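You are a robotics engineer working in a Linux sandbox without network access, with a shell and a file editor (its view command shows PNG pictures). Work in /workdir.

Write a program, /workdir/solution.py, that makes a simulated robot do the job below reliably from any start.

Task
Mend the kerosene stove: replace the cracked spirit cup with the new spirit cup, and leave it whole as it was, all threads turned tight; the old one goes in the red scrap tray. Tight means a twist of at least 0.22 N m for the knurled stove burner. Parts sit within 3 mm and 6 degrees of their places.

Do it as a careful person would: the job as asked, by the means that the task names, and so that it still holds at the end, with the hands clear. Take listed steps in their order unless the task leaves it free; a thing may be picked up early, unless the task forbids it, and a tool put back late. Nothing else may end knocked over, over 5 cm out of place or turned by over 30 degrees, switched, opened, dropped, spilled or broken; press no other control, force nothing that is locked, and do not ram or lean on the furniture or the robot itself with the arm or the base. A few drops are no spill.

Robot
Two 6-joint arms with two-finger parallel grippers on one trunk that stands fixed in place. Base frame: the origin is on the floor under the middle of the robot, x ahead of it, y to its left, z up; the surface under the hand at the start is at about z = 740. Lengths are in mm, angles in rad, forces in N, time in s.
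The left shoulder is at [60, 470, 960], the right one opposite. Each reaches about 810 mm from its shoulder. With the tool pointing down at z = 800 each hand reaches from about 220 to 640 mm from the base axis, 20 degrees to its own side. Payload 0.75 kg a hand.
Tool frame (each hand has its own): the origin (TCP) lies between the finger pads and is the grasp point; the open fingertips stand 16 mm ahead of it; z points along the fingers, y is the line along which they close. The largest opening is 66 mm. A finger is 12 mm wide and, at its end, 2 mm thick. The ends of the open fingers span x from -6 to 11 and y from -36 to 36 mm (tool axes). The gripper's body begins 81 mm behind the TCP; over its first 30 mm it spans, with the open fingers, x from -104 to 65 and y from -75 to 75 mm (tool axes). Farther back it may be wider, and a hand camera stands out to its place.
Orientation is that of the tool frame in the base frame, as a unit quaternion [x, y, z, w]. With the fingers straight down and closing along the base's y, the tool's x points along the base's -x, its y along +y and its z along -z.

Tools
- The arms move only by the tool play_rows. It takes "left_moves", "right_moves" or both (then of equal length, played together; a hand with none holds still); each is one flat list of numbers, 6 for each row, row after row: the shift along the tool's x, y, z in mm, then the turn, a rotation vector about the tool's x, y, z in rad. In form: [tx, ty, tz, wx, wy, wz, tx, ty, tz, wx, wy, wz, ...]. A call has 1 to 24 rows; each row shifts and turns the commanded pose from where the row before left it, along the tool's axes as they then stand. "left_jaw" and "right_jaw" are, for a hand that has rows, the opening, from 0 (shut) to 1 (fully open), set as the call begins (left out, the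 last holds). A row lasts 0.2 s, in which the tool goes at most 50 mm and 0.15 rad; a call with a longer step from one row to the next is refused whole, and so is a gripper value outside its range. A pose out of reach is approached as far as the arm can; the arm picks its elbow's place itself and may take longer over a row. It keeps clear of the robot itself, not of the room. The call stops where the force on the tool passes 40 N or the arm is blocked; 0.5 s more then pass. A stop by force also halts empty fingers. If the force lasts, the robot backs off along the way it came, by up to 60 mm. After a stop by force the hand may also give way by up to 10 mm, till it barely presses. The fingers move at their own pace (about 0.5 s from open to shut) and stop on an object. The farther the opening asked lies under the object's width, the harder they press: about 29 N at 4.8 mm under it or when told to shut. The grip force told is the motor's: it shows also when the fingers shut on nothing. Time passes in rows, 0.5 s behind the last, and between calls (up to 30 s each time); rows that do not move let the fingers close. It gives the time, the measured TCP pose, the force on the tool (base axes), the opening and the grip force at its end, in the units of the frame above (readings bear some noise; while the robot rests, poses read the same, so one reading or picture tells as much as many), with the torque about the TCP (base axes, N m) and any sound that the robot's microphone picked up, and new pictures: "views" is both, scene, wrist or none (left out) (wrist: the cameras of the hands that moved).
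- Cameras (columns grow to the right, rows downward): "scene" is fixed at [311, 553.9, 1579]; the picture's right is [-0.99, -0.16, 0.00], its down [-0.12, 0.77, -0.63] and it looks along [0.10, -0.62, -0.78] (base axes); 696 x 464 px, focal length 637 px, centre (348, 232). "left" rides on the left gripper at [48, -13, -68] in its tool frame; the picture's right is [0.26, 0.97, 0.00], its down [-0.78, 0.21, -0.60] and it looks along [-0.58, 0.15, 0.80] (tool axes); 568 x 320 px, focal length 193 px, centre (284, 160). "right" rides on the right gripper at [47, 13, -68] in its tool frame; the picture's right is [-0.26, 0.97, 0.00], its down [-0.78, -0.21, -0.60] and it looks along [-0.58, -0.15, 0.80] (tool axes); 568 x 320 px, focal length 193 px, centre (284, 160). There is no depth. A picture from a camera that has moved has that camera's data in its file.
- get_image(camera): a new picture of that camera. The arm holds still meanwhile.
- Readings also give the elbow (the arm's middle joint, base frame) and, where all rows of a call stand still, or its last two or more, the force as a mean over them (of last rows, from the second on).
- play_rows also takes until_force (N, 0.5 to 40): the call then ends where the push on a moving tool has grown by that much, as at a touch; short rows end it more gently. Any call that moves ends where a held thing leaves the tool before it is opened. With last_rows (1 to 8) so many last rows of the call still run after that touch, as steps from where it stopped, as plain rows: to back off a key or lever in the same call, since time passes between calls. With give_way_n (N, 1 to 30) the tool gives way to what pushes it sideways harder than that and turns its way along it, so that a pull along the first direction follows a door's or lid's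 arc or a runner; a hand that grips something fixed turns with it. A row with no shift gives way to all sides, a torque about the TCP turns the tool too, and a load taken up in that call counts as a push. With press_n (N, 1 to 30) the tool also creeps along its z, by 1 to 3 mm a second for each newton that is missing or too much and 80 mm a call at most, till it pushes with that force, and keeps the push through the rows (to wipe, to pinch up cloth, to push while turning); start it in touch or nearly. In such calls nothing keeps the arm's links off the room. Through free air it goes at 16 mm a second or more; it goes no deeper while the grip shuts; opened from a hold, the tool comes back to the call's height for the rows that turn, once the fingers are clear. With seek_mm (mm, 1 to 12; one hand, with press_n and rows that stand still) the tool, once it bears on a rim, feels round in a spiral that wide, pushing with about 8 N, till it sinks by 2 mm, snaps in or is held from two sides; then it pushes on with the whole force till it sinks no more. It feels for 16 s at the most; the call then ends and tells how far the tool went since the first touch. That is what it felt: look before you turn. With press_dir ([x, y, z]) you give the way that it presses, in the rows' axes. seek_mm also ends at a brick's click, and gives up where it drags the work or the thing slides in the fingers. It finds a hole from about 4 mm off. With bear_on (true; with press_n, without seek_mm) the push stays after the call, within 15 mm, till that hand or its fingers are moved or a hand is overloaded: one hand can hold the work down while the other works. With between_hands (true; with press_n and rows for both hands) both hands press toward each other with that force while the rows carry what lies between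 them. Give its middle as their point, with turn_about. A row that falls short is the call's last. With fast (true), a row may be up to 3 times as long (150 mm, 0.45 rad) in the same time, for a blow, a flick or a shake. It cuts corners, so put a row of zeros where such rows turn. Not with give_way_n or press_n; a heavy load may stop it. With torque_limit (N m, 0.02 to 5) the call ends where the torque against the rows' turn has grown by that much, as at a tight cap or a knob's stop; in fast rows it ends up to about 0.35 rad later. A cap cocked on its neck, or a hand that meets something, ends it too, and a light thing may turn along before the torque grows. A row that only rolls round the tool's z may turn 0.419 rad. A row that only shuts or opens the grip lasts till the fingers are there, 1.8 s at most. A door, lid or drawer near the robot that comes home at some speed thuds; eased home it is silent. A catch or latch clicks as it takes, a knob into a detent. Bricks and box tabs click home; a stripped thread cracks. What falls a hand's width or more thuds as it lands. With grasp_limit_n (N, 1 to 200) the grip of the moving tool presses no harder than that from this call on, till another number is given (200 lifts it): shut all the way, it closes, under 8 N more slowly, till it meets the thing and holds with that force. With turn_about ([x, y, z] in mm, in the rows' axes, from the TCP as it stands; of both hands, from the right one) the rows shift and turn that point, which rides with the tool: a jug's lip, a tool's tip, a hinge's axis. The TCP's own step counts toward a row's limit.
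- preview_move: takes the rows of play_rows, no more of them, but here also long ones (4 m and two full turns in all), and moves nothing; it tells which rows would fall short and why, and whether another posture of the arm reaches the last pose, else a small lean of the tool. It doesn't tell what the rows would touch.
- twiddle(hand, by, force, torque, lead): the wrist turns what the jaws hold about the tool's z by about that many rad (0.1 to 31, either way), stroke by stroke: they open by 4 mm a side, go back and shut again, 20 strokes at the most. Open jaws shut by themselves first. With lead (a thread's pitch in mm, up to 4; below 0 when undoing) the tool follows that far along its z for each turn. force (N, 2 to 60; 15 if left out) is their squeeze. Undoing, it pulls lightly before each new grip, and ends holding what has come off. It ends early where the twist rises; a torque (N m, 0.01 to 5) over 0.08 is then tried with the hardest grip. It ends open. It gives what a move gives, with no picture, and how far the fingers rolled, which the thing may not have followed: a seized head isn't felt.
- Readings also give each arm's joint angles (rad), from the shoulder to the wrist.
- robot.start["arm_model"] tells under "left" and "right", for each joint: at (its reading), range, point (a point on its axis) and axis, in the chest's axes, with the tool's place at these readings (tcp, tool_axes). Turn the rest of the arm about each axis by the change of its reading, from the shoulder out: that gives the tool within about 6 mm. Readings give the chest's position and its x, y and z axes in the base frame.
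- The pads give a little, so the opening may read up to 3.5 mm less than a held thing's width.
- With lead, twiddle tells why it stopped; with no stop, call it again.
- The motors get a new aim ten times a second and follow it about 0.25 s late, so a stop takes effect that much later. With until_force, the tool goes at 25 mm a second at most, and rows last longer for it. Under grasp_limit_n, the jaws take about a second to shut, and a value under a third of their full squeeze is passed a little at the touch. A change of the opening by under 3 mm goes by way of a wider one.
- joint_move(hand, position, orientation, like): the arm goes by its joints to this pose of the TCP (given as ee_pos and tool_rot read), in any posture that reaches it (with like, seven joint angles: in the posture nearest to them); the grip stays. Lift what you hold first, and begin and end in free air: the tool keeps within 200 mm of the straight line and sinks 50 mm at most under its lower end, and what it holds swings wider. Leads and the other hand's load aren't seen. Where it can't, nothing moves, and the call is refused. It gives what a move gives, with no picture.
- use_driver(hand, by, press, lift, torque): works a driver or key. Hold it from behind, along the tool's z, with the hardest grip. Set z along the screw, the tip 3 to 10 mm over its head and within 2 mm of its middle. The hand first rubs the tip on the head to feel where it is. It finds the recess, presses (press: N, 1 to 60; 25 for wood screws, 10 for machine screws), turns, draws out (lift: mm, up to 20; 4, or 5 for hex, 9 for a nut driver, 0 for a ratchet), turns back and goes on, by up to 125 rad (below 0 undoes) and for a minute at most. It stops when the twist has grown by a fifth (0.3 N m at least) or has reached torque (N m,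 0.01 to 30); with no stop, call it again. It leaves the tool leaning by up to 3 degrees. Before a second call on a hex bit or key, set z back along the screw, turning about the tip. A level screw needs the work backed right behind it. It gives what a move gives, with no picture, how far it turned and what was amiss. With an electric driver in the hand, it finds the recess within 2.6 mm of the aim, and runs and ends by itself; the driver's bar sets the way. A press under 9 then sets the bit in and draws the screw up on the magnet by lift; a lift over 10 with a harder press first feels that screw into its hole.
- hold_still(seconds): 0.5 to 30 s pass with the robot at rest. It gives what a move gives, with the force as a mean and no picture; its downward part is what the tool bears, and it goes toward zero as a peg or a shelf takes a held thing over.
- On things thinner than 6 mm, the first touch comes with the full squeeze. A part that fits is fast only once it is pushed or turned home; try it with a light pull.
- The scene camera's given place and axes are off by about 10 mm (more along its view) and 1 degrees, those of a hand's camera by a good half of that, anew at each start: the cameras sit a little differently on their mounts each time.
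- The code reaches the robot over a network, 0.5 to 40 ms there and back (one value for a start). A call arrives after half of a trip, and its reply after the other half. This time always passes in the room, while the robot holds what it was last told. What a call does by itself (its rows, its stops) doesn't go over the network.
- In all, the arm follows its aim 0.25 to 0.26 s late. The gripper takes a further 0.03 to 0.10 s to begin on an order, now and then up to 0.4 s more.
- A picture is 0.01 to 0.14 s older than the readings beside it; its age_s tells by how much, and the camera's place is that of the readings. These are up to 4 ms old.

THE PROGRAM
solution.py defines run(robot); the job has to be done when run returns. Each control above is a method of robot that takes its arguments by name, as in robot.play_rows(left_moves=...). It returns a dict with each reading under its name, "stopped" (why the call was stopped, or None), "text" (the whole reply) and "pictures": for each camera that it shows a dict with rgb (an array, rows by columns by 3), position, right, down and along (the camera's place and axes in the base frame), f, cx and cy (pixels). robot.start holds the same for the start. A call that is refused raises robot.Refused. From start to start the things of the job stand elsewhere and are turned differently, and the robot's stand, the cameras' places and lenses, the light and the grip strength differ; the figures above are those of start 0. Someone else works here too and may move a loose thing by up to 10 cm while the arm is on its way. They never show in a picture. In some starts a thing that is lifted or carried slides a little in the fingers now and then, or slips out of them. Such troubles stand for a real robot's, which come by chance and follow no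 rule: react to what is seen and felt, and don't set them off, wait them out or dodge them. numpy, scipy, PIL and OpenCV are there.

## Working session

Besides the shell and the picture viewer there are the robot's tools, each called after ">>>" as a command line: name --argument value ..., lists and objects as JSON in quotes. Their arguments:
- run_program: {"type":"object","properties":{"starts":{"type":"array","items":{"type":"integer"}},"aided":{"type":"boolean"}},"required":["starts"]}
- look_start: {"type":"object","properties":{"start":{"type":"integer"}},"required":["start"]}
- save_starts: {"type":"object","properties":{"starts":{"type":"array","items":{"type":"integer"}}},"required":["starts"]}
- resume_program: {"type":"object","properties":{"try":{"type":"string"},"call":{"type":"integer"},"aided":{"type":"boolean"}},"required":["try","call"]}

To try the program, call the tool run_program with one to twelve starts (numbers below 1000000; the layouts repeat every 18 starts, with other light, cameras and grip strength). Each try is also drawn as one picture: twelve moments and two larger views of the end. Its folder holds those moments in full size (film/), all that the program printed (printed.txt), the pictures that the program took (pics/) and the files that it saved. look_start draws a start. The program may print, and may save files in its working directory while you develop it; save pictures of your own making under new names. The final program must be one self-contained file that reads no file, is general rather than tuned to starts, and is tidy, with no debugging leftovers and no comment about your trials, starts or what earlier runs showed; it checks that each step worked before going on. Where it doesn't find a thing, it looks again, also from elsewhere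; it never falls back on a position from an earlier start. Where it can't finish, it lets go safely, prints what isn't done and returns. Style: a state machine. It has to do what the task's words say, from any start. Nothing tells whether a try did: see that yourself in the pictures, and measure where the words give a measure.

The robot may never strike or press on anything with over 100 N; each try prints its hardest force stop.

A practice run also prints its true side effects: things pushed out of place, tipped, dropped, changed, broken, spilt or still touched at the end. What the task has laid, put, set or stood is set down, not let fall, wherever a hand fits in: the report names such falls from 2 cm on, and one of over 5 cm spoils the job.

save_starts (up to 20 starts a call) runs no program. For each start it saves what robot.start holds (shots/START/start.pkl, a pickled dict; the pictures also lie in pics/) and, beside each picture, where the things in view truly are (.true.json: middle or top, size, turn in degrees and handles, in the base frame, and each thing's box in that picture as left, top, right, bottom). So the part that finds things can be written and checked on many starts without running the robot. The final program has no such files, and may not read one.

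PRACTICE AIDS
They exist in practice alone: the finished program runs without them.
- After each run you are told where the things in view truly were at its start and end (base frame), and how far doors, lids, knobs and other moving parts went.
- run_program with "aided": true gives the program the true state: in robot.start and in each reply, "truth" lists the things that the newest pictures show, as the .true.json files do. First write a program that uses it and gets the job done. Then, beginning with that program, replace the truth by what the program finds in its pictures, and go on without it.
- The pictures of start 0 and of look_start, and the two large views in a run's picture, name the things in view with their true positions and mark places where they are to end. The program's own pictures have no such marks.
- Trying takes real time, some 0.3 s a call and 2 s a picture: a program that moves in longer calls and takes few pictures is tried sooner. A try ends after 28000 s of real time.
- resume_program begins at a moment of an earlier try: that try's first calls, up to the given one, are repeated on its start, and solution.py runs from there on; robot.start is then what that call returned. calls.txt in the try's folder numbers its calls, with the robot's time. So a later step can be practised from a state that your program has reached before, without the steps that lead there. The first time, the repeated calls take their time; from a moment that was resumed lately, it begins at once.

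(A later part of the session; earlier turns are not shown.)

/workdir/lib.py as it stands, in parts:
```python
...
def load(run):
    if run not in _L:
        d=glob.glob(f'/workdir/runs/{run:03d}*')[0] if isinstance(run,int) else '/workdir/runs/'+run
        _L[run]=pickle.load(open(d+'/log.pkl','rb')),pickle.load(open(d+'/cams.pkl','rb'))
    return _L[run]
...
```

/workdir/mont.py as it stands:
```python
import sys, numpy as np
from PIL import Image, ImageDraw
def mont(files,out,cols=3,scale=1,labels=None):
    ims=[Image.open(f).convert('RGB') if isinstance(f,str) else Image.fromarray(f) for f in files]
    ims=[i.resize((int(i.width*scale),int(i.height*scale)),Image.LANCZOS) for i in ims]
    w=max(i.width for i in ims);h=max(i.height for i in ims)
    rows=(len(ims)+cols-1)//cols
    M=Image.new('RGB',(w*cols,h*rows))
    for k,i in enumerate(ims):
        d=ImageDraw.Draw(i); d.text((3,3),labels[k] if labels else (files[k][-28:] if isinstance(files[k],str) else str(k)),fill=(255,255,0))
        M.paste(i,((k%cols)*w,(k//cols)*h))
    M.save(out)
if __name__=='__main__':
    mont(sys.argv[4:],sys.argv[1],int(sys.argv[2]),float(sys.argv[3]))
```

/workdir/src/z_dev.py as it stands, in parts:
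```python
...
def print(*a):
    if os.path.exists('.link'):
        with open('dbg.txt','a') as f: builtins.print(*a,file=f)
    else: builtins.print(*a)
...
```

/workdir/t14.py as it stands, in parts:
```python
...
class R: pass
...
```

```bash
cd /workdir; cat src/z_dev.py; cat drop.py; cat mk.py; cat lib.py; cat ed.py; cat brief.py; cat drops.py; cat slips.py
```

```text
# ---- dev hooks
import pickle, time, os, traceback
np.set_printoptions(precision=2,suppress=True,linewidth=200)
class Tap:
    def __init__(s,robot): s._r=robot; s.start=robot.start; s.Refused=robot.Refused; s.log=[dict(robot.start,call='start')]; s.n=0
    def __getattr__(s,k):
        f=getattr(s._r,k)
        def g(**a):
            d=f(**a); s.n+=1; e=dict(d,call=k,args=a,n=s.n); s.log.append(e)
            if d.get('stopped'): print('   STOP',s.n,d['stopped'])
            x={k:v for k,v in d.items() if k not in s.start and 'mean force' not in k and 'allow a turn' not in k and k!='taken' and 'stop' not in k}
            if x: print('   EXTRA',s.n,x)
            return d
        return g
def truth(d): return {x['name']:x for x in d.get('truth') or []}
FITS=[]
_fit=fit_edges
def fit_edges(pictures,*a,**k):
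    r=_fit(pictures,*a,**k); pictures[0].counts=r[2]
    return r
def show(P,name,last=1,box=None,k=2):
    im=cv2.resize(np.clip(255*(P.rgb/255).clip(0)**.75,0,255).astype(np.uint8),None,fx=k,fy=k,interpolation=cv2.INTER_CUBIC)
    for m,c in zip(getattr(P,'marks',[])[::-1][:last],[(0,255,0),(0,255,255),(255,0,255)]*5):
        for p in m: cv2.circle(im,(int((p[0]+.5)*k),int((p[1]+.5)*k)),1,c,-1)
    if box: im=im[box[1]*k:box[3]*k,box[0]*k:box[2]*k]
    if name: cv2.imwrite(name,im[...,::-1])
    return im
import builtins
def print(*a):
    if os.path.exists('.link'):
        with open('dbg.txt','a') as f: builtins.print(*a,file=f)
    else: builtins.print(*a)
def tr(robot,*keys):
    for d in robot.log[::-1]:
        if d.get('pictures'):
            for n,t in truth(d).items():
                if any(k in n for k in keys): print('      T',n,t['centre'],t['size'],'yaw',t.get('yaw'),'tilt',t.get('tilt'))
            return

K=np.array([1,1,1,57.3,57.3,57.3]); CAMS={}; STATES={}
def snap(J,state):
    simple={k:v for k,v in J.__dict__.items() if k not in('robot','bench','survey','left','right','arm','part') and not callable(v)}
    return pickle.loads(pickle.dumps(dict(v=J.survey.values,c=J.survey.covariance,arms=[(a.command,a.droop) for a in (J.left,J.right)],simple=simple,arm=J.arm.side,part=J.part and J.part.name,
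        frames={t.name:t.frame for t in J.bench.things},stack=[p.name for p in J.bench.stack],state=state,thread=J.bench.thread,seated={t.name:getattr(t,'seated',1) for t in J.bench.things},fallen={t.name:t.fallen for t in J.bench.things})))
def unsnap(J,s):
    J.survey.values[:]=s['v']; J.survey.covariance=s['c']; n={t.name:t for t in J.bench.things}
    for a,(c,d) in zip((J.left,J.right),s['arms']): a.command,a.droop=c,d
    J.__dict__.update(s['simple']); J.arm=getattr(J,s['arm']); J.part=n.get(s['part']); J.bench.stack=[n[k] for k in s['stack']]
    for k,f in s['frames'].items(): n[k].frame=f
    J.bench.thread=s.get('thread','tight')
    for k,f in s.get('seated',{}).items(): n[k].seated=f
    for k,f in s.get('fallen',{}).items(): n[k].fallen=f
    J.bench.lifted=None if J.held is None else J.part
    return s['state'] and getattr(J,s['state'])
def wrap(cls,name,after):
    f=getattr(cls,name)
    def g(s,*a,**k):
        r=f(s,*a,**k); after(s,r,*a,**k); return r
    setattr(cls,name,g)
JOB=[]
def _pic(s,P):
    if JOB: CAMS[s.robot.n]=dict(cam=s.tool@s.mount(),tool=s.tool,w=s.width,snap=snap(JOB[0],None))
    P.n=s.robot.n
def nn(P): return getattr(P,'n',0)
def fr(f): return '-' if f is None else '%s lean %.1f yaw %.1f'%(f[:3,3].round(1),lean_of(f)/DEG,heading(f)/DEG)
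wrap(Arm,'snapshot',_pic)
wrap(Picture,'find',lambda P,r,t,fs,*a,**k:print('    find',nn(P),t.name,len(fs),'q %.2f'%r[0],fr(r[1])))
wrap(Survey,'learn',lambda S,r,arm,P,names,**k:print('    learn',nn(P),arm.side,r,getattr(P,'counts',np.zeros(1)).ravel(),S.values[37:40]*[1,1,57.3],'cam',(gap(P.camera,arm.tool@arm.mount())*K).round(1)))
wrap(Arm,'touch_down',lambda A,r,g,*a,**k:print('    touch',A.robot.n,'%.1f'%r,(gap(g,A.tool)*K).round(1),A.force.round(1)))
wrap(Arm,'settle',lambda A,r,g,*a,**k:print('    settle',A.robot.n,(gap(g,A.tool)*K).round(1)))
wrap(Worker,'close',lambda W,r,*a:print('    close',W.robot.n,W.arm.width,W.arm.reply[W.arm.side+'_finger_force']))
wrap(Worker,'lift',lambda W,r,*a:print('    lift',W.robot.n,W.arm.width,W.arm.force))
wrap(Worker,'tighten',lambda W,r,*a:print('    tighten',W.robot.n,r,W.arm.force,np.array(W.idle_twists)))
DRIVES=[]
_drive=Arm.drive
def drive(s,command,step,rest=1,free=True,**k):
    import sys
    a,c,d=s.angles.copy(),s.command.copy(),s.droop.copy(); _drive(s,command,step,rest,free,**k)
    DRIVES.append(dict(n=s.robot.n,side=s.side,by=sys._getframe(1).f_code.co_name,a0=a,c0=c,d0=d,a1=s.angles.copy(),c1=s.command.copy(),free=free,rest=rest,step=step,F=s.force,T=s.reply[s.side+'_torque']))
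Arm.drive=drive
wrap(Arm,'sink',lambda A,r,z:print('    sink',A.robot.n,'%.1f'%(A.tool[2,3]-z),A.force.round(1)))
def dump(robot):
    pickle.dump(DRIVES,open('drives.pkl','wb'))
    pickle.dump(robot.log,open('log.pkl','wb')); pickle.dump(CAMS,open('cams.pkl','wb')); pickle.dump(STATES,open('states.pkl','wb'))
_step=Job.step
def step(J,state):
    if not JOB:
        JOB.append(J)
        if 'STATE' in globals(): state=unsnap(J,STATE); J.robot.n=CALL; J.robot.log=[J.robot.log[0]]*(CALL+1)
    STATES.setdefault(J.robot.n,snap(J,state.__name__)); print(J.robot.n,'%.0fs'%J.arm.reply['time_s'],state.__name__,J.part and J.part.name)
    t=J.troubles; r=_step(J,state)
    if J.troubles>t and J.part: tr(J.robot,J.part.name.split()[0])
    return r
Job.step=step
_run=run
def run(robot):
    robot=Tap(robot)
    try: _run(robot)
    except Exception: print(traceback.format_exc())
    finally: dump(robot)
MOST_TROUBLES=30; MOST_STEPS=400
_travel=Worker.travel; _lift=Worker.lift; ARMED=[]; RNG=[]; NDROP={}
def lift(W,h):
    if not RNG: RNG.append(np.random.default_rng(int(W.robot.start['pictures']['left']['rgb'].sum())))
    p=W.arm.tool[:3,3].copy(); _lift(W,h); ARMED.clear()
    if RNG[0].random()<(0.6 if p[2]>820 or W.part is W.bench.burner else 0.1) and NDROP.get(W.part.name,0)<2: ARMED.append((p,RNG[0].uniform(35,100)))
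def travel(W,goal,stay_up=False):
    if ARMED and W.held is not None:
        p,left=ARMED.pop(); up,over=W.bench.crossing(W.arm,goal,carry(W.held,W.part.shape.points)); NDROP[W.part.name]=NDROP.get(W.part.name,0)+1
        rise=up[2,3]-p[2]; W.arm.move(at_height(up,p[2]+min(left,rise)),step=20)
        left=left if 'cap' in W.part.name and RNG[0].random()<.25 else min(left,rise)
        if left>rise:
            w=over[:3,3]-up[:3,3]; W.arm.move(pose(w*min(1,(left-rise)/size(w)))@up)
        W.arm.jaws(W.part.opening); W.arm.play([np.zeros(6)]*3); W.arm.jaws(0)
        raise Trouble('DROP %s rise %.0f aside %.0f from z %.0f'%(W.part.name,min(left,rise),max(0,left-rise),p[2]))
    _travel(W,goal,stay_up)
Worker.travel=travel; Worker.lift=lift
_search=Worker.search
def search(W,t):
    try: return _search(W,t)
    except Trouble: W.troubles+=15; raise
Worker.search=search
import sys,glob,base64,pickle
s=''.join(open(f).read() for f in sorted(glob.glob('src/*.py')))
for f in sys.argv[1:]:
    if ':' in f:
        r,n=f.split(':'); st=pickle.load(open(f'runs/{r}/states.pkl','rb'))[int(n)]
        s+="CALL=%s\nSTATE=pickle.loads(__import__('base64').b64decode(%r))\n"%(n,base64.b64encode(pickle.dumps(st)))
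    else: s+=open(f).read()
open('solution.py','w').write(s)
import glob,pickle
exec(''.join(open(f).read() for f in sorted(glob.glob('/workdir/src/*.py'))))
from mont import mont
_L={}
def load(run):
    if run not in _L:
        d=glob.glob(f'/workdir/runs/{run:03d}*')[0] if isinstance(run,int) else '/workdir/runs/'+run
        _L[run]=pickle.load(open(d+'/log.pkl','rb')),pickle.load(open(d+'/cams.pkl','rb'))
    return _L[run]
def getpic(run,n):
    log,cams=load(run); c=cams[n]; P=Picture(list(log[n]['pictures'].values())[0]); P.camera=c['cam']; P.c=c; P.truth=truth(log[n]); P.name=f'{run}/{n}'
    for h in finger_hulls(c['w']): P.blank(carry(inverse(c['cam'])@c['tool'],h),3)
    return P
def draw(P,bodies,k=3,half=None,screens=()):
    px=P.outline(bodies,screens)[2]; P.marks=[px]
    if half is None: return show(P,None,k=k)
    c=(px.min(0)+px.max(0))/2 if len(px) else np.array([284,160]); x=int(np.clip(c[0]-half,0,568-2*half)); y=int(np.clip(c[1]-half,0,320-2*half))
    return show(P,None,box=(x,y,x+2*half,y+2*half),k=k)
def bundle(views,x0,sig,reaches=(6,5,4,3,3,2,2,1.5,1.5)):
    """views: list of (P, fn(x)->bodies in camera frame, indices of x that matter)"""
    x=x0.copy()
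    for reach in reaches:
        H=np.diag(sig**-2.); b=H@(x0-x); stats=[]
        for P,fn,idx in views:
            B=fn(x); owner,own,px,nr=P.outline(B); eyes=[inverse(f)[:3,3] for s,f in B]
            al=lambda B:np.vstack([P.project(carry(f,s.edges(e)[0])) for (s,f),e in zip(B,eyes)])
            A=al(B); sel=np.linalg.norm(A[None]-px[:,None],axis=2).argmin(1)
            o,fd=P.match(px,nr,reach); J=np.zeros((len(px),len(x)))
            for i in idx:
                y=x.copy(); y[i]+=1e-5; A2=al(fn(y))
                if len(A2)==len(A): J[:,i]=((A2-A)[sel]*nr).sum(1)/1e-5
            w=fd*solitude(px,nr)/(1+(3*o/reach)**2)/.49
            H+=J.T@(J*w[:,None]); b+=J.T@(w*o); m=fd&(abs(o)<1); stats.append(f'{P.name}:{m.sum()}/{len(m)}:{o[m].std():.2f}')
        x+=np.linalg.solve(H,b)
    print(*stats); return x,np.sqrt(np.diag(np.linalg.inv(H)))
import os
class _R: n=0
def job_at(run,n):
    """A Job in the state in which picture n of that run was taken, and the picture."""
    log,cams=load(run); r=_R(); r.start=log[0]; r.Refused=KeyError; J=Job(r); unsnap(J,cams[n]['snap'])
    m=max(k for k in range(n+1) if 'left_ee_pos' in log[k])
    for a in (J.left,J.right): a.read(log[m])
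    P=getpic(run,n); P.n=n
    return J,P
def save(ims,cols=2,name='v/a.png'):
    if os.path.exists(name): os.remove(name)
    ims=list(ims)+[ims[0]*0]*(-len(ims)%cols)
    cv2.imwrite(name,np.vstack([np.hstack(ims[i:i+cols]) for i in range(0,len(ims),cols)])[...,::-1])
def crop(run,n,key,half=32,k=5):
    J,P=job_at(run,n); log=load(run)[0]
    t=[v for q,v in P.truth.items() if key in q]
    if not t: return None
    off=J.bench.board[:2,3]-[v for q,v in truth(log[0]).items() if 'board' in q][0]['centre'][:2]
    p=np.array(t[0]['centre'])+[*off,0]; q=carry(inverse(P.camera),p); c=P.project(q)
    if not P.clear[P.cell(c)]: return None
    x=int(np.clip(c[0]-half,0,568-2*half)); y=int(np.clip(c[1]-half,0,320-2*half)); P.marks=[]
    im=np.ascontiguousarray(show(P,None,box=(x,y,x+2*half,y+2*half),k=k)); cv2.putText(im,f"{run[4:]}/{n} t{t[0].get('tilt')} d{size(q):.0f}",(3,14),0,.5,(0,255,0)); return im
def sub(f,a,b):
    f='/workdir/src/'+f; s=open(f).read(); assert s.count(a)==1,(f,a,s.count(a)); open(f,'w').write(s.replace(a,b))
def between(f,a,b,new):
    f='/workdir/src/'+f; s=open(f).read(); assert s.count(a)==1,(f,a,s.count(a)); i=s.index(a); j=s.index(b,i+1) if b else len(s); open(f,'w').write(s[:i]+new+s[j:])
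import sys,glob,re
for d in [d for r in sys.argv[1:] for d in sorted(glob.glob(f"/workdir/runs/{r}"))]:
    print('==',d); L=open(d+'/dbg.txt').read().splitlines(); out=[]
    for l in L:
        w=l.split()
        if not w: continue
        if w[0].isdigit() and len(w)>2 and w[1].endswith('s'):
            if w[2] not in('choose','deliver'): out.append('\n'+' '.join(w[:4])+':')
        elif w[0]=='find':
            q=float(re.search(r'q (\S+)',l)[1]); out.append('q%.2f'%q if q>.7 else '['+' '.join(w[1:])+']')
        elif w[0]=='learn':
            c=[float(x) for x in re.search(r'\[(.*?)\]',l)[1].split()]
            if w[3]!='True' or c[0]<.62*c[1] or w[2]=='right': out.append('['+' '.join(l.split('cam')[0].split())+']')
        elif w[0]=='touch': out.append('touch '+w[2])
        elif w[0]=='close': out.append('w'+w[2])
        elif w[0] in('settle','lift','sink'): pass
        else: out.append('\n'+l[:230]+'\n')
    print(' '.join(out).replace('\n \n','\n'))
import sys,glob,pickle,re,numpy as np
for d in [d for r in sys.argv[1:] for d in sorted(glob.glob('runs/'+r))]:
    L=open(d+'/dbg.txt').read().splitlines(); log=pickle.load(open(d+'/log.pkl','rb')); n=0; part=''
    print('==',d[5:],L[-1][:90])
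    for l in L:
        w=l.split()
        if len(w)>2 and w[0].isdigit() and w[1].endswith('s'):
            n=int(w[0]); part=' '.join(w[3:])
            if w[2]=='recover':
                key={'cracked cup':'cracked','new cup':'new spirit'}.get(part,part); t=None
                for e in log[n+1:]:
                    t=next((x for x in e.get('truth') or [] if key in x['name']),None) if e.get('pictures') else None
                    if t: break
                print('  ',n,last[11:100],'|',part,'->',t and (t['centre'],'tilt',t.get('tilt'),'pic',e['n']))
        if l.startswith('Trouble'): last=l
        if 'Error' in l: print(l)
import sys,glob,pickle,numpy as np
for d in [d for r in sys.argv[1:] for d in sorted(glob.glob('runs/'+r))]:
    try: txt=open(d+'/dbg.txt').read()
    except Exception: continue
    if 'left the tool' not in txt and 'slipped' not in txt: continue
    log=pickle.load(open(d+'/log.pkl','rb')); st=pickle.load(open(d+'/states.pkl','rb'))
    for n,e in enumerate(log):
        if e.get('stopped') and 'left the' in e['stopped']:
            s=st[max(k for k in st if k<n)]; side=s['arm']
            m=max(k for k in range(n) if log[k].get('args',{}).get(side+'_jaw')==0)
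            print(d[5:],n,s['state'],s['part'],'dt %.1f'%(e['time_s']-log[m]['time_s']),np.round(np.subtract(e[side+'_ee_pos'],log[m][side+'_ee_pos'])),'from z',log[m][side+'_ee_pos'][2],e.get('sound'))
```

```bash
cd /workdir; python3 drops.py '024_start23' '024_start6' '024_start3' '024_start7' '024_start20'| cut -c1-170 | awk '!/out of reach/ || c++<3' | head -60; python3 slips.py '024*'; grep -n -A28 '^443 \|^44[0-9] .*locate' runs/024_start14/dbg.txt | cut -c1-260 | head -70
```

```text
== 024_start23 
   46 put_aside: DROP outer cap rise 46 aside 48 from z 903 | outer cap -> ([485.0, 343.0, 767.0], 'tilt', 90, 'pic', 52)
   103 put_aside: DROP wind collar rise 67 aside 0 from z 894 | wind collar -> ([402.0, 232.0, 880.0], 'tilt', 0, 'pic', 109)
   127 put_aside: DROP wind collar rise 69 aside 0 from z 892 | wind collar -> ([402.0, 234.0, 880.0], 'tilt', 0, 'pic', 133)
   296 fit: DROP burner rise 60 aside 0 from z 786 | burner -> ([304.0, 341.0, 768.0], 'tilt', 90, 'pic', 302)
   368 put_aside: DROP burner rise 61 aside 0 from z 777 | burner -> ([298.0, 363.0, 768.0], 'tilt', 90, 'pic', 374)
   394 put_aside: left hand out of reach, approached as far as the arm can | burner -> None
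   397 put_aside: left hand out of reach, approached as far as the arm can | burner -> None
   400 put_aside: left hand out of reach, approached as far as the arm can | burner -> None
TypeError: <lambda>() got an unexpected keyword argument 'steps'
== 024_start6 Not done: the new cup is not fitted; the outer cap is not fitted; the grate is not fitted;
   57 put_aside: DROP outer cap rise 48 aside 11 from z 903 | outer cap -> ([650.0, 252.0, 758.0], 'tilt', 90, 'pic', 63)
== 024_start3 The stove is mended and the cracked cup lies in the tray.
   72 put_aside: DROP inner cap rise 48 aside 0 from z 898 | inner cap -> ([453.0, 180.0, 886.0], 'tilt', 0, 'pic', 78)
   98 put_aside: DROP inner cap rise 50 aside 0 from z 899 | inner cap -> ([452.0, 180.0, 886.0], 'tilt', 0, 'pic', 104)
   149 put_aside: DROP wind collar rise 58 aside 0 from z 894 | wind collar -> ([453.0, 181.0, 880.0], 'tilt', 0, 'pic', 155)
   173 put_aside: DROP wind collar rise 66 aside 0 from z 894 | wind collar -> ([452.0, 180.0, 880.0], 'tilt', 0, 'pic', 179)
== 024_start7 The stove is mended and the cracked cup lies in the tray.
   22 put_aside: DROP grate rise 29 aside 0 from z 927 | grate -> ([455.0, 129.0, 915.0], 'tilt', 0, 'pic', 28)
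   50 put_aside: DROP grate rise 32 aside 0 from z 927 | grate -> ([455.0, 132.0, 915.0], 'tilt', 0, 'pic', 56)
   96 put_aside: DROP outer cap rise 47 aside 0 from z 903 | outer cap -> ([453.0, 132.0, 886.0], 'tilt', 0, 'pic', 102)
   121 put_aside: DROP outer cap rise 49 aside 0 from z 903 | outer cap -> ([453.0, 132.0, 886.0], 'tilt', 0, 'pic', 127)
   167 put_aside: DROP inner cap rise 60 aside 3 from z 899 | inner cap -> ([453.0, 132.0, 886.0], 'tilt', 0, 'pic', 173)
   192 put_aside: DROP inner cap rise 57 aside 0 from z 898 | inner cap -> ([452.0, 133.0, 886.0], 'tilt', 0, 'pic', 198)
   239 put_aside: DROP wind collar rise 66 aside 0 from z 893 | wind collar -> ([451.0, 134.0, 880.0], 'tilt', 0, 'pic', 245)
   333 put_aside: DROP burner rise 94 aside 0 from z 877 | burner -> ([449.0, 135.0, 863.0], 'tilt', 0, 'pic', 339)
   377 put_aside: DROP cracked cup rise 68 aside 0 from z 851 | cracked cup -> ([446.0, 137.0, 840.0], 'tilt', 0, 'pic', 383)
   412 put_aside: DROP cracked cup rise 69 aside 0 from z 852 | cracked cup -> ([446.0, 138.0, 840.0], 'tilt', 0, 'pic', 418)
   537 fit: DROP burner rise 36 aside 0 from z 786 | burner -> ([342.0, 256.0, 772.0], 'tilt', 0, 'pic', 543)
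== 024_start20 The stove is mended and the cracked cup lies in the tray.
   50 put_aside: DROP outer cap rise 48 aside 0 from z 905 | outer cap -> ([453.0, 80.0, 886.0], 'tilt', 0, 'pic', 56)
   76 put_aside: DROP outer cap rise 45 aside 0 from z 903 | outer cap -> ([454.0, 80.0, 886.0], 'tilt', 0, 'pic', 82)
   123 put_aside: DROP inner cap rise 43 aside 0 from z 897 | inner cap -> ([454.0, 80.0, 886.0], 'tilt', 0, 'pic', 129)
   175 put_aside: DROP wind collar rise 43 aside 0 from z 896 | wind collar -> ([454.0, 80.0, 880.0], 'tilt', 0, 'pic', 181)
   205 put_aside: DROP wind collar rise 60 aside 0 from z 892 | wind collar -> ([454.0, 80.0, 880.0], 'tilt', 0, 'pic', 211)
   298 put_aside: DROP burner rise 52 aside 0 from z 876 | burner -> ([453.0, 81.0, 863.0], 'tilt', 0, 'pic', 304)
   328 take_off: something keeps the left hand from its place | burner -> ([453.0, 81.0, 863.0], 'tilt', 0, 'pic', 333)
   373 put_aside: DROP cracked cup rise 35 aside 0 from z 852 | cracked cup -> ([450.0, 83.0, 840.0], 'tilt', 0, 'pic', 379)
   519 fit: DROP burner rise 68 aside 0 from z 784 | burner -> ([344.0, 223.0, 772.0], 'tilt', 0, 'pic', 525)
   627 pick_up: the fingers have missed the wind collar | wind collar -> ([350.0, 336.0, 760.0], 'tilt', 0, 'pic', 633)
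024_start14 392 deliver burner dt 4.9 [ -3.   1. 184.] from z 782.4 None
024_start19 524 deliver wind collar dt 3.8 [  0.   3. 106.] from z 772.5 None
264:440 752s locate burner
265-    find 443 burner 1 q 0.53 [312.1 113.4 767.4] lean 90.4 yaw 108.4
266-    find 443 burner 168 q 0.50 [296.4 138.6 796.6] lean 179.0 yaw 0.1
267-    find 446 burner 56 q 0.37 [304.4 141.2 795.4] lean 178.9 yaw -0.1
268-    find 449 burner 56 q 0.33 [303.8 119.4 784.6] lean 129.7 yaw 91.3
269-    find 452 burner 56 q 0.61 [312.4 113.7 768.5] lean 90.8 yaw 109.1
270-452 773s choose burner
271-452 773s pick_up burner
272-    find 456 burner 1 q 0.86 [312.7 114.8 767.4] lean 89.7 yaw 109.0
273-    settle 458 [ 0.9 -0.3  1.7 -0.4  0.   0.2]
274-    settle 464 [ 0.6  0.4  1.5 -0.3 -0.4  0. ]
275-    close 465 36.9 31.9
276-    lift 466 36.9 [ 2.6 -4.  -6.1]
277-466 799s deliver burner
278-466 799s put_aside burner
279-   EXTRA 469 {'left hand out of reach, approached as far as the arm can': "row 4 (row 4: the arm would meet the robot's body; short by 14.0 mm and 0.0 rad)"}
280-Trouble in put_aside: left hand out of reach, approached as far as the arm can
281-      T knurled stove burner [302.0, 134.0, 768.0] [38.0, 38.0, 47.0] yaw -161.0 tilt 90
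282-469 806s recover burner
283-470 808s deliver burner
284-470 808s put_aside burner
285-   EXTRA 472 {'left hand out of reach, approached as far as the arm can': "row 2 (row 2: the arm would meet the robot's body; short by 14.0 mm and 0.0 rad)"}
286-Trouble in put_aside: left hand out of reach, approached as far as the arm can
287-      T knurled stove burner [302.0, 134.0, 768.0] [38.0, 38.0, 47.0] yaw -161.0 tilt 90
288-472 810s recover burner
289-473 812s deliver burner
290-473 812s put_aside burner
291-   EXTRA 475 {'left hand out of reach, approached as far as the arm can': "row 2 (row 2: the arm would meet the robot's body; short by 13.0 mm and 0.0 rad)"}
292-Trouble in put_aside: left hand out of reach, approached as far as the arm can
```

```bash
cd /workdir; grep -h 'EXTRA' runs/024_start{13,14,23}/dbg.txt | cut -c1-220 | awk 'NR%5==1' | head -20; grep -l "meet the robot" runs/*/dbg.txt; cat > t19.py <<'E'
from lib import *
import sys
run=sys.argv[1]; log,c=load(run)
for n in range(int(sys.argv[2]),int(sys.argv[3])):
    e=log[n]
    if 'left_ee_pos' in e: print(n,e['call'],e['left_ee_pos'],e['left_joint angles'],e['left_elbow'],Rotation.from_quat(e['left_tool_rot']).as_matrix()[:,2],[v for k,v in e.items() if 'reach' in k])
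E
python3 t19.py 024_start14 464 473;  python3 t19.py 024_start13 556 567; python3 t19.py 024_start23 389 398; python3 -c "
import pickle
l=pickle.load(open('runs/024_start14/log.pkl','rb'))
print(l[0]['arm_model']['left'])"
```

```text
   EXTRA 563 {'left hand out of reach, approached as far as the arm can': "row 1 (row 1: the arm would meet the robot's body; short by 20.0 mm and 0.052 rad)"}
   EXTRA 578 {'left hand out of reach, approached as far as the arm can': "row 1 (row 1: the arm would meet the robot's body; short by 7.0 mm and 0.0 rad)"}
   EXTRA 593 {'left hand out of reach, approached as far as the arm can': "row 1 (row 1: the arm would meet the robot's body; short by 6.0 mm and 0.0 rad)"}
   EXTRA 608 {'left hand out of reach, approached as far as the arm can': "row 1 (row 1: the arm would meet the robot's body; short by 6.0 mm and 0.0 rad)"}
   EXTRA 623 {'left hand out of reach, approached as far as the arm can': "row 1 (row 1: the arm would meet the robot's body; short by 7.0 mm and 0.0 rad)"}
   EXTRA 469 {'left hand out of reach, approached as far as the arm can': "row 4 (row 4: the arm would meet the robot's body; short by 14.0 mm and 0.0 rad)"}
   EXTRA 484 {'left hand out of reach, approached as far as the arm can': "row 2 (row 2: the arm would meet the robot's body; short by 15.0 mm and 0.0 rad)"}
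   EXTRA 522 {'left hand out of reach, approached as far as the arm can': "row 1 (row 1: the arm would meet the robot's body; short by 3.0 mm and 0.017 rad)"}
   EXTRA 570 {'left hand out of reach, approached as far as the arm can': "row 1 (row 1: the arm would meet the robot's body; short by 3.0 mm and 0.017 rad)"}
   EXTRA 609 {'left hand out of reach, approached as far as the arm can': "row 2 (row 2: the arm would meet the robot's body; short by 3.0 mm and 0.017 rad)"}
   EXTRA 623 {'left hand out of reach, approached as far as the arm can': "row 1 (row 1: the arm would meet the robot's body; short by 7.0 mm and 0.0 rad)"}
   EXTRA 403 {'left hand out of reach, approached as far as the arm can': "row 2 (row 2: the arm would meet the robot's body; short by 5.0 mm and 0.0 rad)"}
   EXTRA 431 {'left hand out of reach, approached as far as the arm can': "row 2 (row 2: the arm would meet the robot's body; short by 4.0 mm and 0.017 rad)"}
   EXTRA 460 {'left hand out of reach, approached as far as the arm can': "row 1 (row 1: the arm would meet the robot's body; short by 3.0 mm and 0.017 rad)"}
   EXTRA 525 {'left hand out of reach, approached as far as the arm can': "row 1 (row 1: the arm would meet the robot's body; short by 4.0 mm and 0.017 rad)"}
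runs/024_start13/dbg.txt
runs/024_start14/dbg.txt
runs/024_start23/dbg.txt
runs/024_start6/dbg.txt
464 play_rows [305.8, 143.9, 775.2] [0.763, 0.483, 0.0, 2.396, 2.527, 0.614, -2.957] [199.3, 336.8, 1198.1] [ 0.25 -0.7  -0.67] []
465 play_rows [306.4, 143.4, 775.4] [0.763, 0.483, 0.0, 2.396, 2.532, 0.614, -2.96] [199.3, 336.8, 1198.1] [ 0.26 -0.7  -0.66] []
466 play_rows [305.3, 143.3, 787.1] [0.763, 0.436, 0.0, 2.403, 2.494, 0.583, -2.916] [191.1, 344.8, 1206.9] [ 0.25 -0.7  -0.67] []
467 play_rows [302.6, 143.8, 896.3] [0.757, 0.047, 0.0, 2.388, 1.77, 0.368, -2.117] [113.9, 419.0, 1257.0] [ 0.24 -0.71 -0.66] []
468 play_rows [284.0, 214.5, 891.5] [1.237, 0.195, 0.0, 2.105, -0.777, 1.148, -0.948] [97.8, 360.1, 1242.8] [ 0.56  0.33 -0.76] []
469 play_rows [285.9, 218.8, 834.4] [1.236, 0.342, 0.0, 2.154, -0.871, 1.028, -0.773] [111.0, 322.1, 1223.0] [ 0.58  0.34 -0.75] ["row 4 (row 4: the arm would meet the robot's body; short by 14.0 mm and 0.0 rad)"]
470 play_rows [285.6, 219.8, 860.0] [1.236, 0.264, 0.0, 2.154, -0.843, 1.07, -0.836] [105.2, 341.9, 1234.0] [ 0.58  0.33 -0.75] []
471 play_rows [284.4, 222.8, 858.5] [1.23, 0.269, 0.0, 2.15, -0.824, 1.082, -0.859] [106.0, 341.2, 1232.9] [ 0.56  0.35 -0.75] []
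472 play_rows [285.9, 219.6, 833.2] [1.23, 0.344, 0.0, 2.149, -0.857, 1.028, -0.796] [112.0, 321.9, 1221.8] [ 0.56  0.34 -0.75] ["row 2 (row 2: the arm would meet the robot's body; short by 14.0 mm and 0.0 rad)"]
556 play_rows [357.5, 397.8, 768.9] [0.283, 0.265, 0.0, 2.419, -0.25, 0.279, 0.463] [191.0, 432.2, 1234.1] [ 0.2   0.01 -0.98] []
557 play_rows [357.1, 397.3, 769.0] [0.281, 0.265, 0.0, 2.419, -0.23, 0.279, 0.436] [191.0, 432.2, 1234.1] [ 0.2   0.01 -0.98] []
558 play_rows [348.1, 398.4, 811.7] [0.291, 0.091, 0.0, 2.442, -0.175, 0.422, 0.389] [142.8, 444.9, 1252.9] [ 0.2   0.01 -0.98] []
560 play_rows [347.2, 398.5, 870.7] [0.293, -0.089, 0.0, 2.379, -0.117, 0.668, 0.323] [90.9, 461.0, 1264.0] [ 0.2   0.01 -0.98] []
561 play_rows [318.5, 391.2, 876.8] [0.613, -0.288, 0.0, 2.801, -1.604, 0.436, -0.99] [37.0, 486.1, 1265.1] [ 0.69  0.03 -0.73] []
562 play_rows [317.3, 392.1, 876.8] [0.59, -0.305, 0.0, 2.817, -1.655, 0.405, -1.058] [31.9, 488.1, 1264.0] [ 0.69  0.01 -0.72] []
563 play_rows [317.1, 392.1, 876.8] [0.59, -0.305, 0.0, 2.817, -1.656, 0.403, -1.058] [32.0, 489.0, 1264.0] [ 0.69  0.01 -0.72] ["row 1 (row 1: the arm would meet the robot's body; short by 20.0 mm and 0.052 rad)"]
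564 play_rows [317.0, 392.2, 876.7] [0.59, -0.305, 0.0, 2.817, -1.656, 0.403, -1.058] [32.0, 489.0, 1264.0] [ 0.69  0.01 -0.72] []
565 play_rows [317.0, 392.0, 876.7] [0.59, -0.305, 0.0, 2.819, -1.667, 0.403, -1.058] [32.0, 489.0, 1264.0] [ 0.69  0.01 -0.72] []
566 play_rows [316.9, 392.0, 876.6] [0.59, -0.305, 0.0, 2.819, -1.667, 0.403, -1.058] [32.0, 489.0, 1264.0] [ 0.69  0.01 -0.72] ["row 1 (row 1: the arm would meet the robot's body; short by 6.0 mm and 0.0 rad)"]
389 play_rows [300.7, 370.7, 766.6] [-0.003, 0.56, 0.0, 2.147, 0.597, 1.105, -2.78] [270.0, 470.8, 1181.8] [-0.48 -0.51 -0.72] []
390 play_rows [300.3, 370.2, 766.7] [-0.002, 0.562, 0.0, 2.147, 0.595, 1.105, -2.779] [269.8, 469.8, 1182.0] [-0.48 -0.5  -0.72] []
391 play_rows [300.6, 370.5, 777.6] [0.0, 0.525, 0.0, 2.15, 0.585, 1.129, -2.756] [262.0, 470.0, 1190.0] [-0.48 -0.5  -0.72] []
392 play_rows [299.8, 368.7, 897.8] [0.0, 0.187, 0.0, 2.126, 0.536, 1.44, -2.564] [173.9, 470.3, 1243.8] [-0.48 -0.51 -0.72] []
393 play_rows [275.8, 344.1, 905.1] [1.082, -0.225, 0.0, 2.574, -0.915, 0.981, -0.892] [55.9, 478.0, 1266.0] [ 0.6   0.27 -0.75] []
394 play_rows [272.9, 343.3, 836.1] [1.107, 0.058, 0.0, 2.644, -1.15, 0.822, -0.497] [93.9, 402.0, 1255.8] [ 0.61  0.28 -0.74] ["row 4 (row 4: the arm would meet the robot's body; short by 5.0 mm and 0.0 rad)"]
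395 play_rows [273.4, 344.7, 864.0] [1.107, -0.066, 0.0, 2.634, -1.059, 0.885, -0.649] [78.1, 435.1, 1263.0] [ 0.61  0.28 -0.74] []
396 play_rows [269.7, 339.5, 864.2] [1.105, -0.077, 0.0, 2.613, -0.995, 0.878, -0.733] [75.9, 436.9, 1263.9] [ 0.58  0.27 -0.76] []
397 play_rows [270.4, 339.0, 832.7] [1.107, 0.068, 0.0, 2.627, -1.11, 0.808, -0.536] [96.1, 399.0, 1255.0] [ 0.58  0.28 -0.76] ["row 3 (row 3: the arm would meet the robot's body; short by 20.0 mm and 0.017 rad)"]
{'at': [1.04737, 0.22113, 0.0, 1.17234, -0.00087, 1.76907, 1.04179], 'range': [[-3.05433, 3.05433], [-1.81514, 1.22173], [0.0, 0.0], [0.03491, 3.10669], [-3.05433, 3.05433], [-1.8326, 2.19911], [-3.05433, 3.05433]], 'point': [[60.0, 470.0, -48.0], [60.0, 470.0, 0.0], [60.0, 470.0, 0.0], [121.9, 362.7, 279.6], [220.3, 192.2, 314.9], [269.5, 107.0, 332.6], [268.5, 108.9, 227.8]], 'axis': [[0.0, 0.0, -1.0], [0.8661, 0.4999, 0.0], [0.0, 0.0, 0.0], [0.8661, 0.4999, 0.0], [-0.4921, 0.8525, -0.1764], [0.866, 0.5, 0.0009], [0.0097, -0.0186, 0.9998]], 'slides': [False, False, False, False, False, False, False], 'tcp': [267.7, 110.7, 132.9], 'tool_axes': [[-1.0, 0.0044, 0.009], [0.0046, 0.9998, 0.0186], [-0.0089, 0.0186, -0.9998]]}
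```

```bash
cd /workdir; python3 slips.py '0*' | wc -l; python3 slips.py '0*'; ls runs | wc -l
```

```text
8
013_start0 79 take_off wind collar dt 3.0 [ 1. -1. 25.] from z 885.0 None
014_start0 74 put_aside wind collar dt 3.9 [ 2. -0. 59.] from z 889.5 None
021_start0 232 fit new cup dt 3.8 [  1.   1. 116.] from z 763.5 None
021_start14 143 put_aside burner dt 5.1 [-1.  2. 99.] from z 874.9 None
021_start14 164 put_aside burner dt 4.4 [ -2.   2. 100.] from z 874.0 None
021_start17 332 fit wind collar dt 3.7 [  2.   2. 130.] from z 772.6 None
024_start14 392 deliver burner dt 4.9 [ -3.   1. 184.] from z 782.4 None
024_start19 524 deliver wind collar dt 3.8 [  0.   3. 106.] from z 772.5 None
61
```

```bash
cd /workdir; tail -14 runs/024_start14/dbg.txt | cut -c1-220; python3 t19.py 024_start14 615 626 2>&1 | cut -c1-250 | head -12; head -12 t14.py | cut -c1-900; cat > t20.py <<'E'
import glob,pickle,numpy as np
from scipy.spatial.transform import Rotation as R
W=[]
for d in sorted(glob.glob('runs/02[1-4]*')):
    try: log=pickle.load(open(d+'/log.pkl','rb'))
    except Exception: continue
    for e in log:
        for s in('left','right'):
            if s+'_ee_pos' in e and s+'_moves' in e.get('args',{}):
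                w=np.array(e[s+'_ee_pos'])-200*R.from_quat(e[s+'_tool_rot']).as_matrix()[:,2]
                W.append([*w,any('body' in str(v) for k,v in e.items() if 'reach' in k)])
W=np.array(W); np.set_printoptions(suppress=True,precision=0,linewidth=200)
print(np.unique((W[W[:,3]==1][:,:3]/15).round()*15,axis=0).T)
G=W[(W[:,3]==0)&(W[:,0]<250)&(W[:,0]>185)]; print(np.unique((G[:,:3]/15).round()*15,axis=0).T)
E
python3 t20.py
```

```text
      T knurled stove burner [302.0, 134.0, 768.0] [38.0, 38.0, 47.0] yaw -161.0 tilt 90
618 1012s recover burner
   EXTRA 619 {'left hand out of reach, approached as far as the arm can': "row 1 (row 1: the arm would meet the robot's body; short by 5.0 mm and 0.0 rad)"}
Trouble in recover: left hand out of reach, approached as far as the arm can
      T knurled stove burner [302.0, 134.0, 768.0] [38.0, 38.0, 47.0] yaw -161.0 tilt 90
619 1012s unload burner
   EXTRA 620 {'left hand out of reach, approached as far as the arm can': "row 2 (row 2: the arm would meet the robot's body; short by 3.0 mm and 0.017 rad)"}
Trouble in unload: left hand out of reach, approached as far as the arm can
      T knurled stove burner [302.0, 134.0, 768.0] [38.0, 38.0, 47.0] yaw -161.0 tilt 90
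620 1013s withdraw burner
   EXTRA 623 {'left hand out of reach, approached as far as the arm can': "row 1 (row 1: the arm would meet the robot's body; short by 7.0 mm and 0.0 rad)"}
Trouble in withdraw: left hand out of reach, approached as far as the arm can
      T knurled stove burner [302.0, 134.0, 768.0] [38.0, 38.0, 47.0] yaw -161.0 tilt 90
Not done: the burner is not fitted; the wind collar is not fitted; the inner cap is not fitted; the outer cap is not fitted; the grate is not fitted; the burner is not tight.
615 play_rows [235.5, 361.3, 911.6] [1.227, 0.599, 0.0, 2.222, -0.756, 1.922, -1.798] [134.1, 264.9, 1174.0] [0.35 0.93 0.11] []
616 play_rows [235.1, 363.2, 906.3] [1.227, 0.632, 0.0, 2.224, -0.756, 1.922, -1.798] [136.1, 258.1, 1167.1] [0.35 0.93 0.14] []
617 play_rows [235.0, 363.3, 906.3] [1.227, 0.632, 0.0, 2.224, -0.756, 1.922, -1.798] [136.1, 258.1, 1167.1] [0.35 0.93 0.14] []
618 play_rows [235.0, 363.3, 906.3] [1.227, 0.632, 0.0, 2.224, -0.757, 1.922, -1.798] [136.1, 258.1, 1167.1] [0.35 0.93 0.14] ["row 1 (row 1: the arm would meet the robot's body; short by 3.0 mm and 0.017 rad)"]
619 play_rows [235.0, 363.4, 906.4] [1.227, 0.634, 0.0, 2.224, -0.757, 1.922, -1.798] [136.1, 258.1, 1167.1] [0.35 0.93 0.14] ["row 1 (row 1: the arm would meet the robot's body; short by 5.0 mm and 0.0 rad)"]
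620 play_rows [235.0, 363.4, 906.4] [1.227, 0.634, 0.0, 2.224, -0.757, 1.922, -1.798] [136.1, 258.1, 1167.1] [0.35 0.93 0.14] ["row 2 (row 2: the arm would meet the robot's body; short by 3.0 mm and 0.017 rad)"]
621 play_rows [234.8, 364.0, 906.7] [1.227, 0.634, 0.0, 2.225, -0.757, 1.922, -1.798] [136.1, 258.1, 1167.1] [0.35 0.93 0.14] []
622 play_rows [234.7, 364.1, 906.7] [1.227, 0.634, 0.0, 2.227, -0.756, 1.922, -1.798] [136.1, 258.1, 1167.1] [0.35 0.93 0.14] []
623 play_rows [234.5, 364.4, 906.8] [1.227, 0.634, 0.0, 2.229, -0.757, 1.922, -1.798] [136.1, 258.1, 1167.1] [0.35 0.93 0.14] ["row 1 (row 1: the arm would meet the robot's body; short by 7.0 mm and 0.0 rad)"]
Traceback (most recent call last):
  File "/workdir/t19.py", line 5, in <module>
    e=log[n]
from lib import *
import json,sys,time
class R: pass
r=R(); r.start=load(19)[0][0]; J=Job(r); unsnap(J,pickle.load(open('runs/019_start1/states.pkl','rb'))[19]); B=J.bench
rng=np.random.default_rng(0); move=float(sys.argv[1])
LAY=[(404,130,343,-71,444,-60),(454,230,316,118,447,47),(454,80,318,-124,494,-110),(454,180,302,-50,494,-10),(404,130,287,98,360,-69),(404,230,283,4,408,64),(454,80,321,-3,457,-90),(454,130,398,-14,494,-60),(454,230,375,24,494,40),(454,130,354,-60,494,-60),(404,130,292,-91,444,-60),(404,130,288,68,345,-94),(404,30,288,-96,444,-160),(404,230,300,20,444,40),(404,80,340,-136,444,-110),(454,130,307,-100,456,-46),(454,180,366,-41,494,-10),(454,130,333,118,443,-46)]
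for s,(sx,sy,cx,cy,tx,ty) in enumerate(LAY):
    J.survey.set_place('stove',level(sx,sy,749)); J.survey.set_place('board',level(sx-25,sy,749)); B.stack=[B.old_cup]+B.mended[1:]
    while 1:
        c=np.array([cx,cy])+rng.uniform(-move,move,2); t=np.array([tx,ty])+rng.uniform(-move,move,2)
        if not move or (size(c-t)>100 and size(c-(sx,sy))>105 and size(t-(sx,sy))>150 and abs(c[0]-sx+25)<125 and abs(t[0]-sx+25)<100): break
    B.new_cup.frame=level(*c,749); B.tray.frame=level(*t,749,(90+(rng.uniform(-90,90) if move else 0))*DEG)
[[  15.  150.  165.  165.  165.  165.  165.  165.  165.  165.  180.  180.  180.  180.  180.  180.  180.  180.  180.  180.  195.  210.]
 [ 540.  285.  150.  165.  180.  255.  255.  255.  270.  270.  135.  135.  135.  135.  135.  150.  150.  150.  150.  390.  420.  525.]
 [ 960.  990.  990.  870.  885.  945.  960.  975.  930.  975.  915.  930.  945.  960.  975.  885.  900.  975.  990. 1020. 1110. 1050.]]
[[ 195.  195.  195.  195.  195.  195.  195.  210.  210.  210.  210.  210.  210.  210.  210.  210.  210.  210.  210.  210.  210.  210.  210.  210.  210.  210.  210.  225.  225.  225.  225.  225.
   225.  225.  225.  225.  225.  225.  225.  225.  225.  225.  225.  225.  225.  240.  240.  240.  240.  240.  240.  240.  240.  240.  240.  240.  240.  240.  240.  240.  240.  240.  240.  240.
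   240.  240.  240.  240.  240.  240.  240.  240.  240.  240.  240.  240.  240.  255.  255.  255.  255.  255.  255.  255.  255.  255.  255.  255.  255.]
 [  45.  150.  150.  195.  210.  270.  270.  -60.  -45.  -30.   30.   60.  120.  120.  150.  165.  180.  180.  195.  210.  210.  285.  285.  285.  525.  525.  525.  -45.  -30.  -15.   15.   30.
    75.   75.  120.  135.  195.  195.  240.  240.  360.  420.  435.  435.  450. -420.  -90.  -75.  -45.  -30.  -30.  -30.  -30.  -15.  -15.  -15.  -15.    0.   45.   90.  105.  150.  225.  225.
   240.  300.  300.  315.  315.  330.  330.  345.  360.  420.  420.  420.  495. -420.  -45.  -30.   -0.   15.  120.  150.  315.  420.  420.  555.  555.]
 [1050. 1050. 1200. 1050. 1050.  990. 1065. 1065. 1200. 1245. 1275. 1200. 1050. 1200. 1050. 1200. 1050. 1200. 1185. 1050. 1200.  945.  975. 1050. 1050. 1080. 1185. 1200. 1200. 1260. 1050. 1200.
  1050. 1200. 1065. 1275. 1050. 1200. 1050. 1200. 1200.  975.  975. 1125. 1005. 1275. 1065. 1005. 1200. 1065. 1200. 1215. 1230. 1230. 1245. 1275. 1290. 1275. 1050. 1065. 1140. 1200. 1200. 1230.
  1200.  930. 1050.  930. 1140.  945. 1050. 1200. 1200.  960. 1035. 1275. 1200. 1275. 1185. 1200. 1260. 1290. 1200. 1065. 1095. 1275. 1290. 1140. 1155.]]
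```

```bash
cd /workdir; grep -n -A60 '^7[2-9] .*recover' runs/024_start10/dbg.txt | cut -c1-150 | grep -v settle | head -60; echo; grep -A22 '^117 .*recover' runs/024_start16/dbg.txt | cut -c1-150
```

```text
58:72 117s recover outer cap
59-75 120s locate outer cap
60-    learn 78 left True [118 140  40  40] [394.62 128.27   0.42] cam [ 0.1 -0.   0.   0.   0.   0. ]
61-    find 78 outer cap 1 q 0.33 [398.4 128.3 876.2] lean 0.8 yaw -0.3
62-    find 81 outer cap 119 q 0.31 [394.2 123.5 869.4] lean 9.1 yaw 96.2
63-    find 83 outer cap 119 q 0.38 [385.  135.  870.8] lean 23.1 yaw -78.6
64-    find 85 outer cap 119 q 0.32 [390.9 119.8 878.2] lean 5.3 yaw 0.5
65-    find 88 outer cap 1 q 0.03 [394.6 128.3 749. ] lean 0.0 yaw 0.4
66-    find 88 outer cap 480 q 0.50 [447.8 329.3 781.7] lean 178.7 yaw -0.0
67-    find 91 outer cap 20 q 0.47 [446.8 332.2 779.5] lean 176.7 yaw 0.2
68-    find 93 outer cap 20 q 0.49 [445.5 330.8 781.5] lean 178.6 yaw 0.1
69-    find 95 outer cap 20 q 0.49 [445.5 330.8 781.5] lean 178.6 yaw 0.1
70-    find 98 outer cap 480 q 0.77 [336.3 166.6 767. ] lean 90.1 yaw -20.2
71-    find 101 outer cap 20 q 0.29 [357.1 141.7 766.4] lean 91.3 yaw -177.9
72-    find 105 outer cap 20 q 0.03 [351.4 161.  749. ] lean 0.0 yaw -0.0
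73-    find 108 outer cap 20 q 0.03 [351.4 161.  749. ] lean 0.0 yaw -0.0
74-    find 111 outer cap 540 q 0.92 [445.6 331.1 781. ] lean 178.4 yaw -0.1
75-    find 114 outer cap 20 q 0.50 [445.7 330.7 781.4] lean 179.2 yaw 0.1
76-    find 116 outer cap 20 q 0.50 [445.7 330.7 781.4] lean 179.2 yaw 0.1
77-    find 118 outer cap 20 q 0.50 [445.7 330.7 781.4] lean 179.2 yaw 0.1
78-    find 121 outer cap 480 q 0.70 [448.5 331.9 779.8] lean 178.2 yaw 0.1
79-    find 124 outer cap 20 q 0.41 [447.1 331.7 779.5] lean 177.4 yaw 0.3
80-    find 126 outer cap 20 q 0.48 [445.7 331.  781.6] lean 179.1 yaw 0.1
81-    find 128 outer cap 20 q 0.48 [445.7 331.  781.6] lean 179.1 yaw 0.1
82-    find 131 outer cap 520 q 0.55 [218.5 -59.6 766.9] lean 89.8 yaw -10.5
83-    find 134 outer cap 20 q 0.31 [215.6 -64.9 767. ] lean 88.5 yaw -0.7
84-    find 136 outer cap 20 q 0.15 [208.  -65.5 765.3] lean 89.1 yaw 0.5
85-    find 138 outer cap 20 q 0.33 [216.8 -79.6 765.7] lean 88.2 yaw 1.5
86-    find 141 outer cap 400 q 0.80 [445.  331.6 779.7] lean 179.5 yaw 0.0
87-    find 144 outer cap 20 q 0.46 [445.6 330.9 781.3] lean 179.1 yaw 0.1
88-    find 146 outer cap 20 q 0.46 [445.6 330.9 781.3] lean 179.1 yaw 0.1
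89-    find 148 outer cap 20 q 0.43 [446.7 332.2 779.5] lean 177.0 yaw 0.2
90-    find 151 outer cap 540 q 0.51 [223.9 149.1 767.6] lean 88.0 yaw 177.4
91-    find 154 outer cap 20 q 0.25 [212.1 173.4 756.4] lean 89.4 yaw -178.7
92-    find 156 outer cap 20 q 0.26 [200.3 132.8 757.9] lean 84.8 yaw -0.4
93-    find 158 outer cap 20 q 0.25 [187.7 143.6 758.9] lean 89.9 yaw 17.4
94-    find 161 outer cap 660 q 0.72 [448.6 329.8 778.3] lean 179.1 yaw 0.3
95-    find 164 outer cap 20 q 0.50 [446.3 332.5 779.3] lean 176.5 yaw 0.1
96-    find 166 outer cap 20 q 0.50 [446.3 332.5 779.3] lean 176.5 yaw 0.1
97-    find 168 outer cap 20 q 0.50 [446.3 332.5 779.3] lean 176.5 yaw 0.1
98-    find 171 outer cap 720 q 0.94 [443.9 329.3 781.4] lean 179.1 yaw -0.0
99-    find 174 outer cap 20 q 0.47 [445.6 330.7 781.3] lean 179.3 yaw 0.1
100-    find 176 outer cap 20 q 0.47 [445.6 330.7 781.3] lean 179.3 yaw 0.1
101-    find 178 outer cap 20 q 0.47 [445.6 330.7 781.3] lean 179.3 yaw 0.1
102-Trouble in locate: the outer cap is not to be seen
103-      T perforated outer cap [453.0, 334.0, 765.0] [36.0, 36.0, 32.0] yaw 30.0 tilt 180
104-178 379s recover outer cap
105-181 385s locate outer cap
106-    learn 184 left True [124 143  41  41] [394.77 128.07   0.43] cam [-0.1  0.   0.1  0.   0.1  0. ]
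107-    find 184 outer cap 1 q 0.29 [398.5 129.7 876.2] lean 1.7 yaw 0.4
108-    find 187 outer cap 119 q 0.33 [394.3 123.3 868.8] lean 9.7 yaw 86.4
109-    find 189 outer cap 119 q 0.33 [394.3 123.3 868.8] lean 9.7 yaw 86.4
110-    find 191 outer cap 119 q 0.33 [394.3 123.3 868.8] lean 9.7 yaw 86.4
111-    find 194 outer cap 1 q 0.03 [394.8 128.1 749. ] lean 0.0 yaw 0.4
112-    find 194 outer cap 460 q 0.45 [410.6  23.2 766.4] lean 89.5 yaw -10.9
113-    find 197 outer cap 20 q 0.03 [426.3  20.2 749. ] lean 0.0 yaw -0.0
114-    find 200 outer cap 20 q 0.03 [426.3  20.2 749. ] lean 0.0 yaw -0.0
115-    find 204 outer cap 20 q 0.03 [426.3  20.2 749. ] lean 0.0 yaw -0.0
116-    find 207 outer cap 500 q 0.75 [336.5 166.3 767.1] lean 89.4 yaw -20.8
117-    find 210 outer cap 20 q 0.30 [358.3 138.7 765.2] lean 95.8 yaw 165.1

117 181s recover inner cap
120 185s locate inner cap
    learn 123 left True [116 139  37  38] [454.03 177.73   0.01] cam [ 0.1 -0.  -0.1 -0.  -0.  -0. ]
    find 123 inner cap 1 q 0.33 [449.9 177.7 872.7] lean 1.2 yaw -0.5
    find 126 inner cap 119 q 0.30 [439.5 196.1 907.9] lean 110.5 yaw -27.3
    find 128 inner cap 119 q 0.45 [450.1 183.1 881. ] lean 38.1 yaw 143.7
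    find 130 inner cap 119 q 0.48 [436.2 182.4 882.9] lean 75.0 yaw 35.5
    find 133 inner cap 1 q 0.03 [454.  177.7 749. ] lean 0.0 yaw 0.0
    find 133 inner cap 80 q 0.58 [467.4 -58.7 760.8] lean 89.9 yaw -164.4
    find 136 inner cap 20 q 0.27 [463.  -58.1 760. ] lean 88.8 yaw -99.6
    find 138 inner cap 20 q 0.25 [424.9 -57.7 759.2] lean 88.7 yaw 15.3
    find 140 inner cap 20 q 0.03 [456.5 -61.7 749. ] lean 0.0 yaw -0.0
    find 143 inner cap 80 q 0.51 [522.  -71.3 760.2] lean 90.1 yaw -19.7
    find 146 inner cap 20 q 0.19 [542.  -98.2 760.2] lean 89.6 yaw 91.4
    find 149 inner cap 20 q 0.03 [532.6 -75.1 749. ] lean 0.0 yaw -0.0
    find 151 inner cap 20 q 0.03 [532.6 -75.1 749. ] lean 0.0 yaw -0.0
    find 154 inner cap 100 q 0.51 [424.1 119.1 748.9] lean 0.2 yaw -0.0
    find 157 inner cap 20 q 0.03 [424.1 119.1 749. ] lean 0.0 yaw -0.0
    find 160 inner cap 20 q 0.26 [431.7 129.8 761.4] lean 90.4 yaw -96.5
    find 163 inner cap 20 q 0.30 [414.8 121.4 760.6] lean 91.5 yaw 55.8
    find 166 inner cap 20 q 0.56 [446.1 -46.4 748.8] lean 0.0 yaw 0.0
    find 169 inner cap 20 q 0.23 [454.9 -58.2 759.7] lean 89.6 yaw -73.2
    find 172 inner cap 20 q 0.27 [422.8 -56.9 760.4] lean 92.6 yaw 4.4
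```

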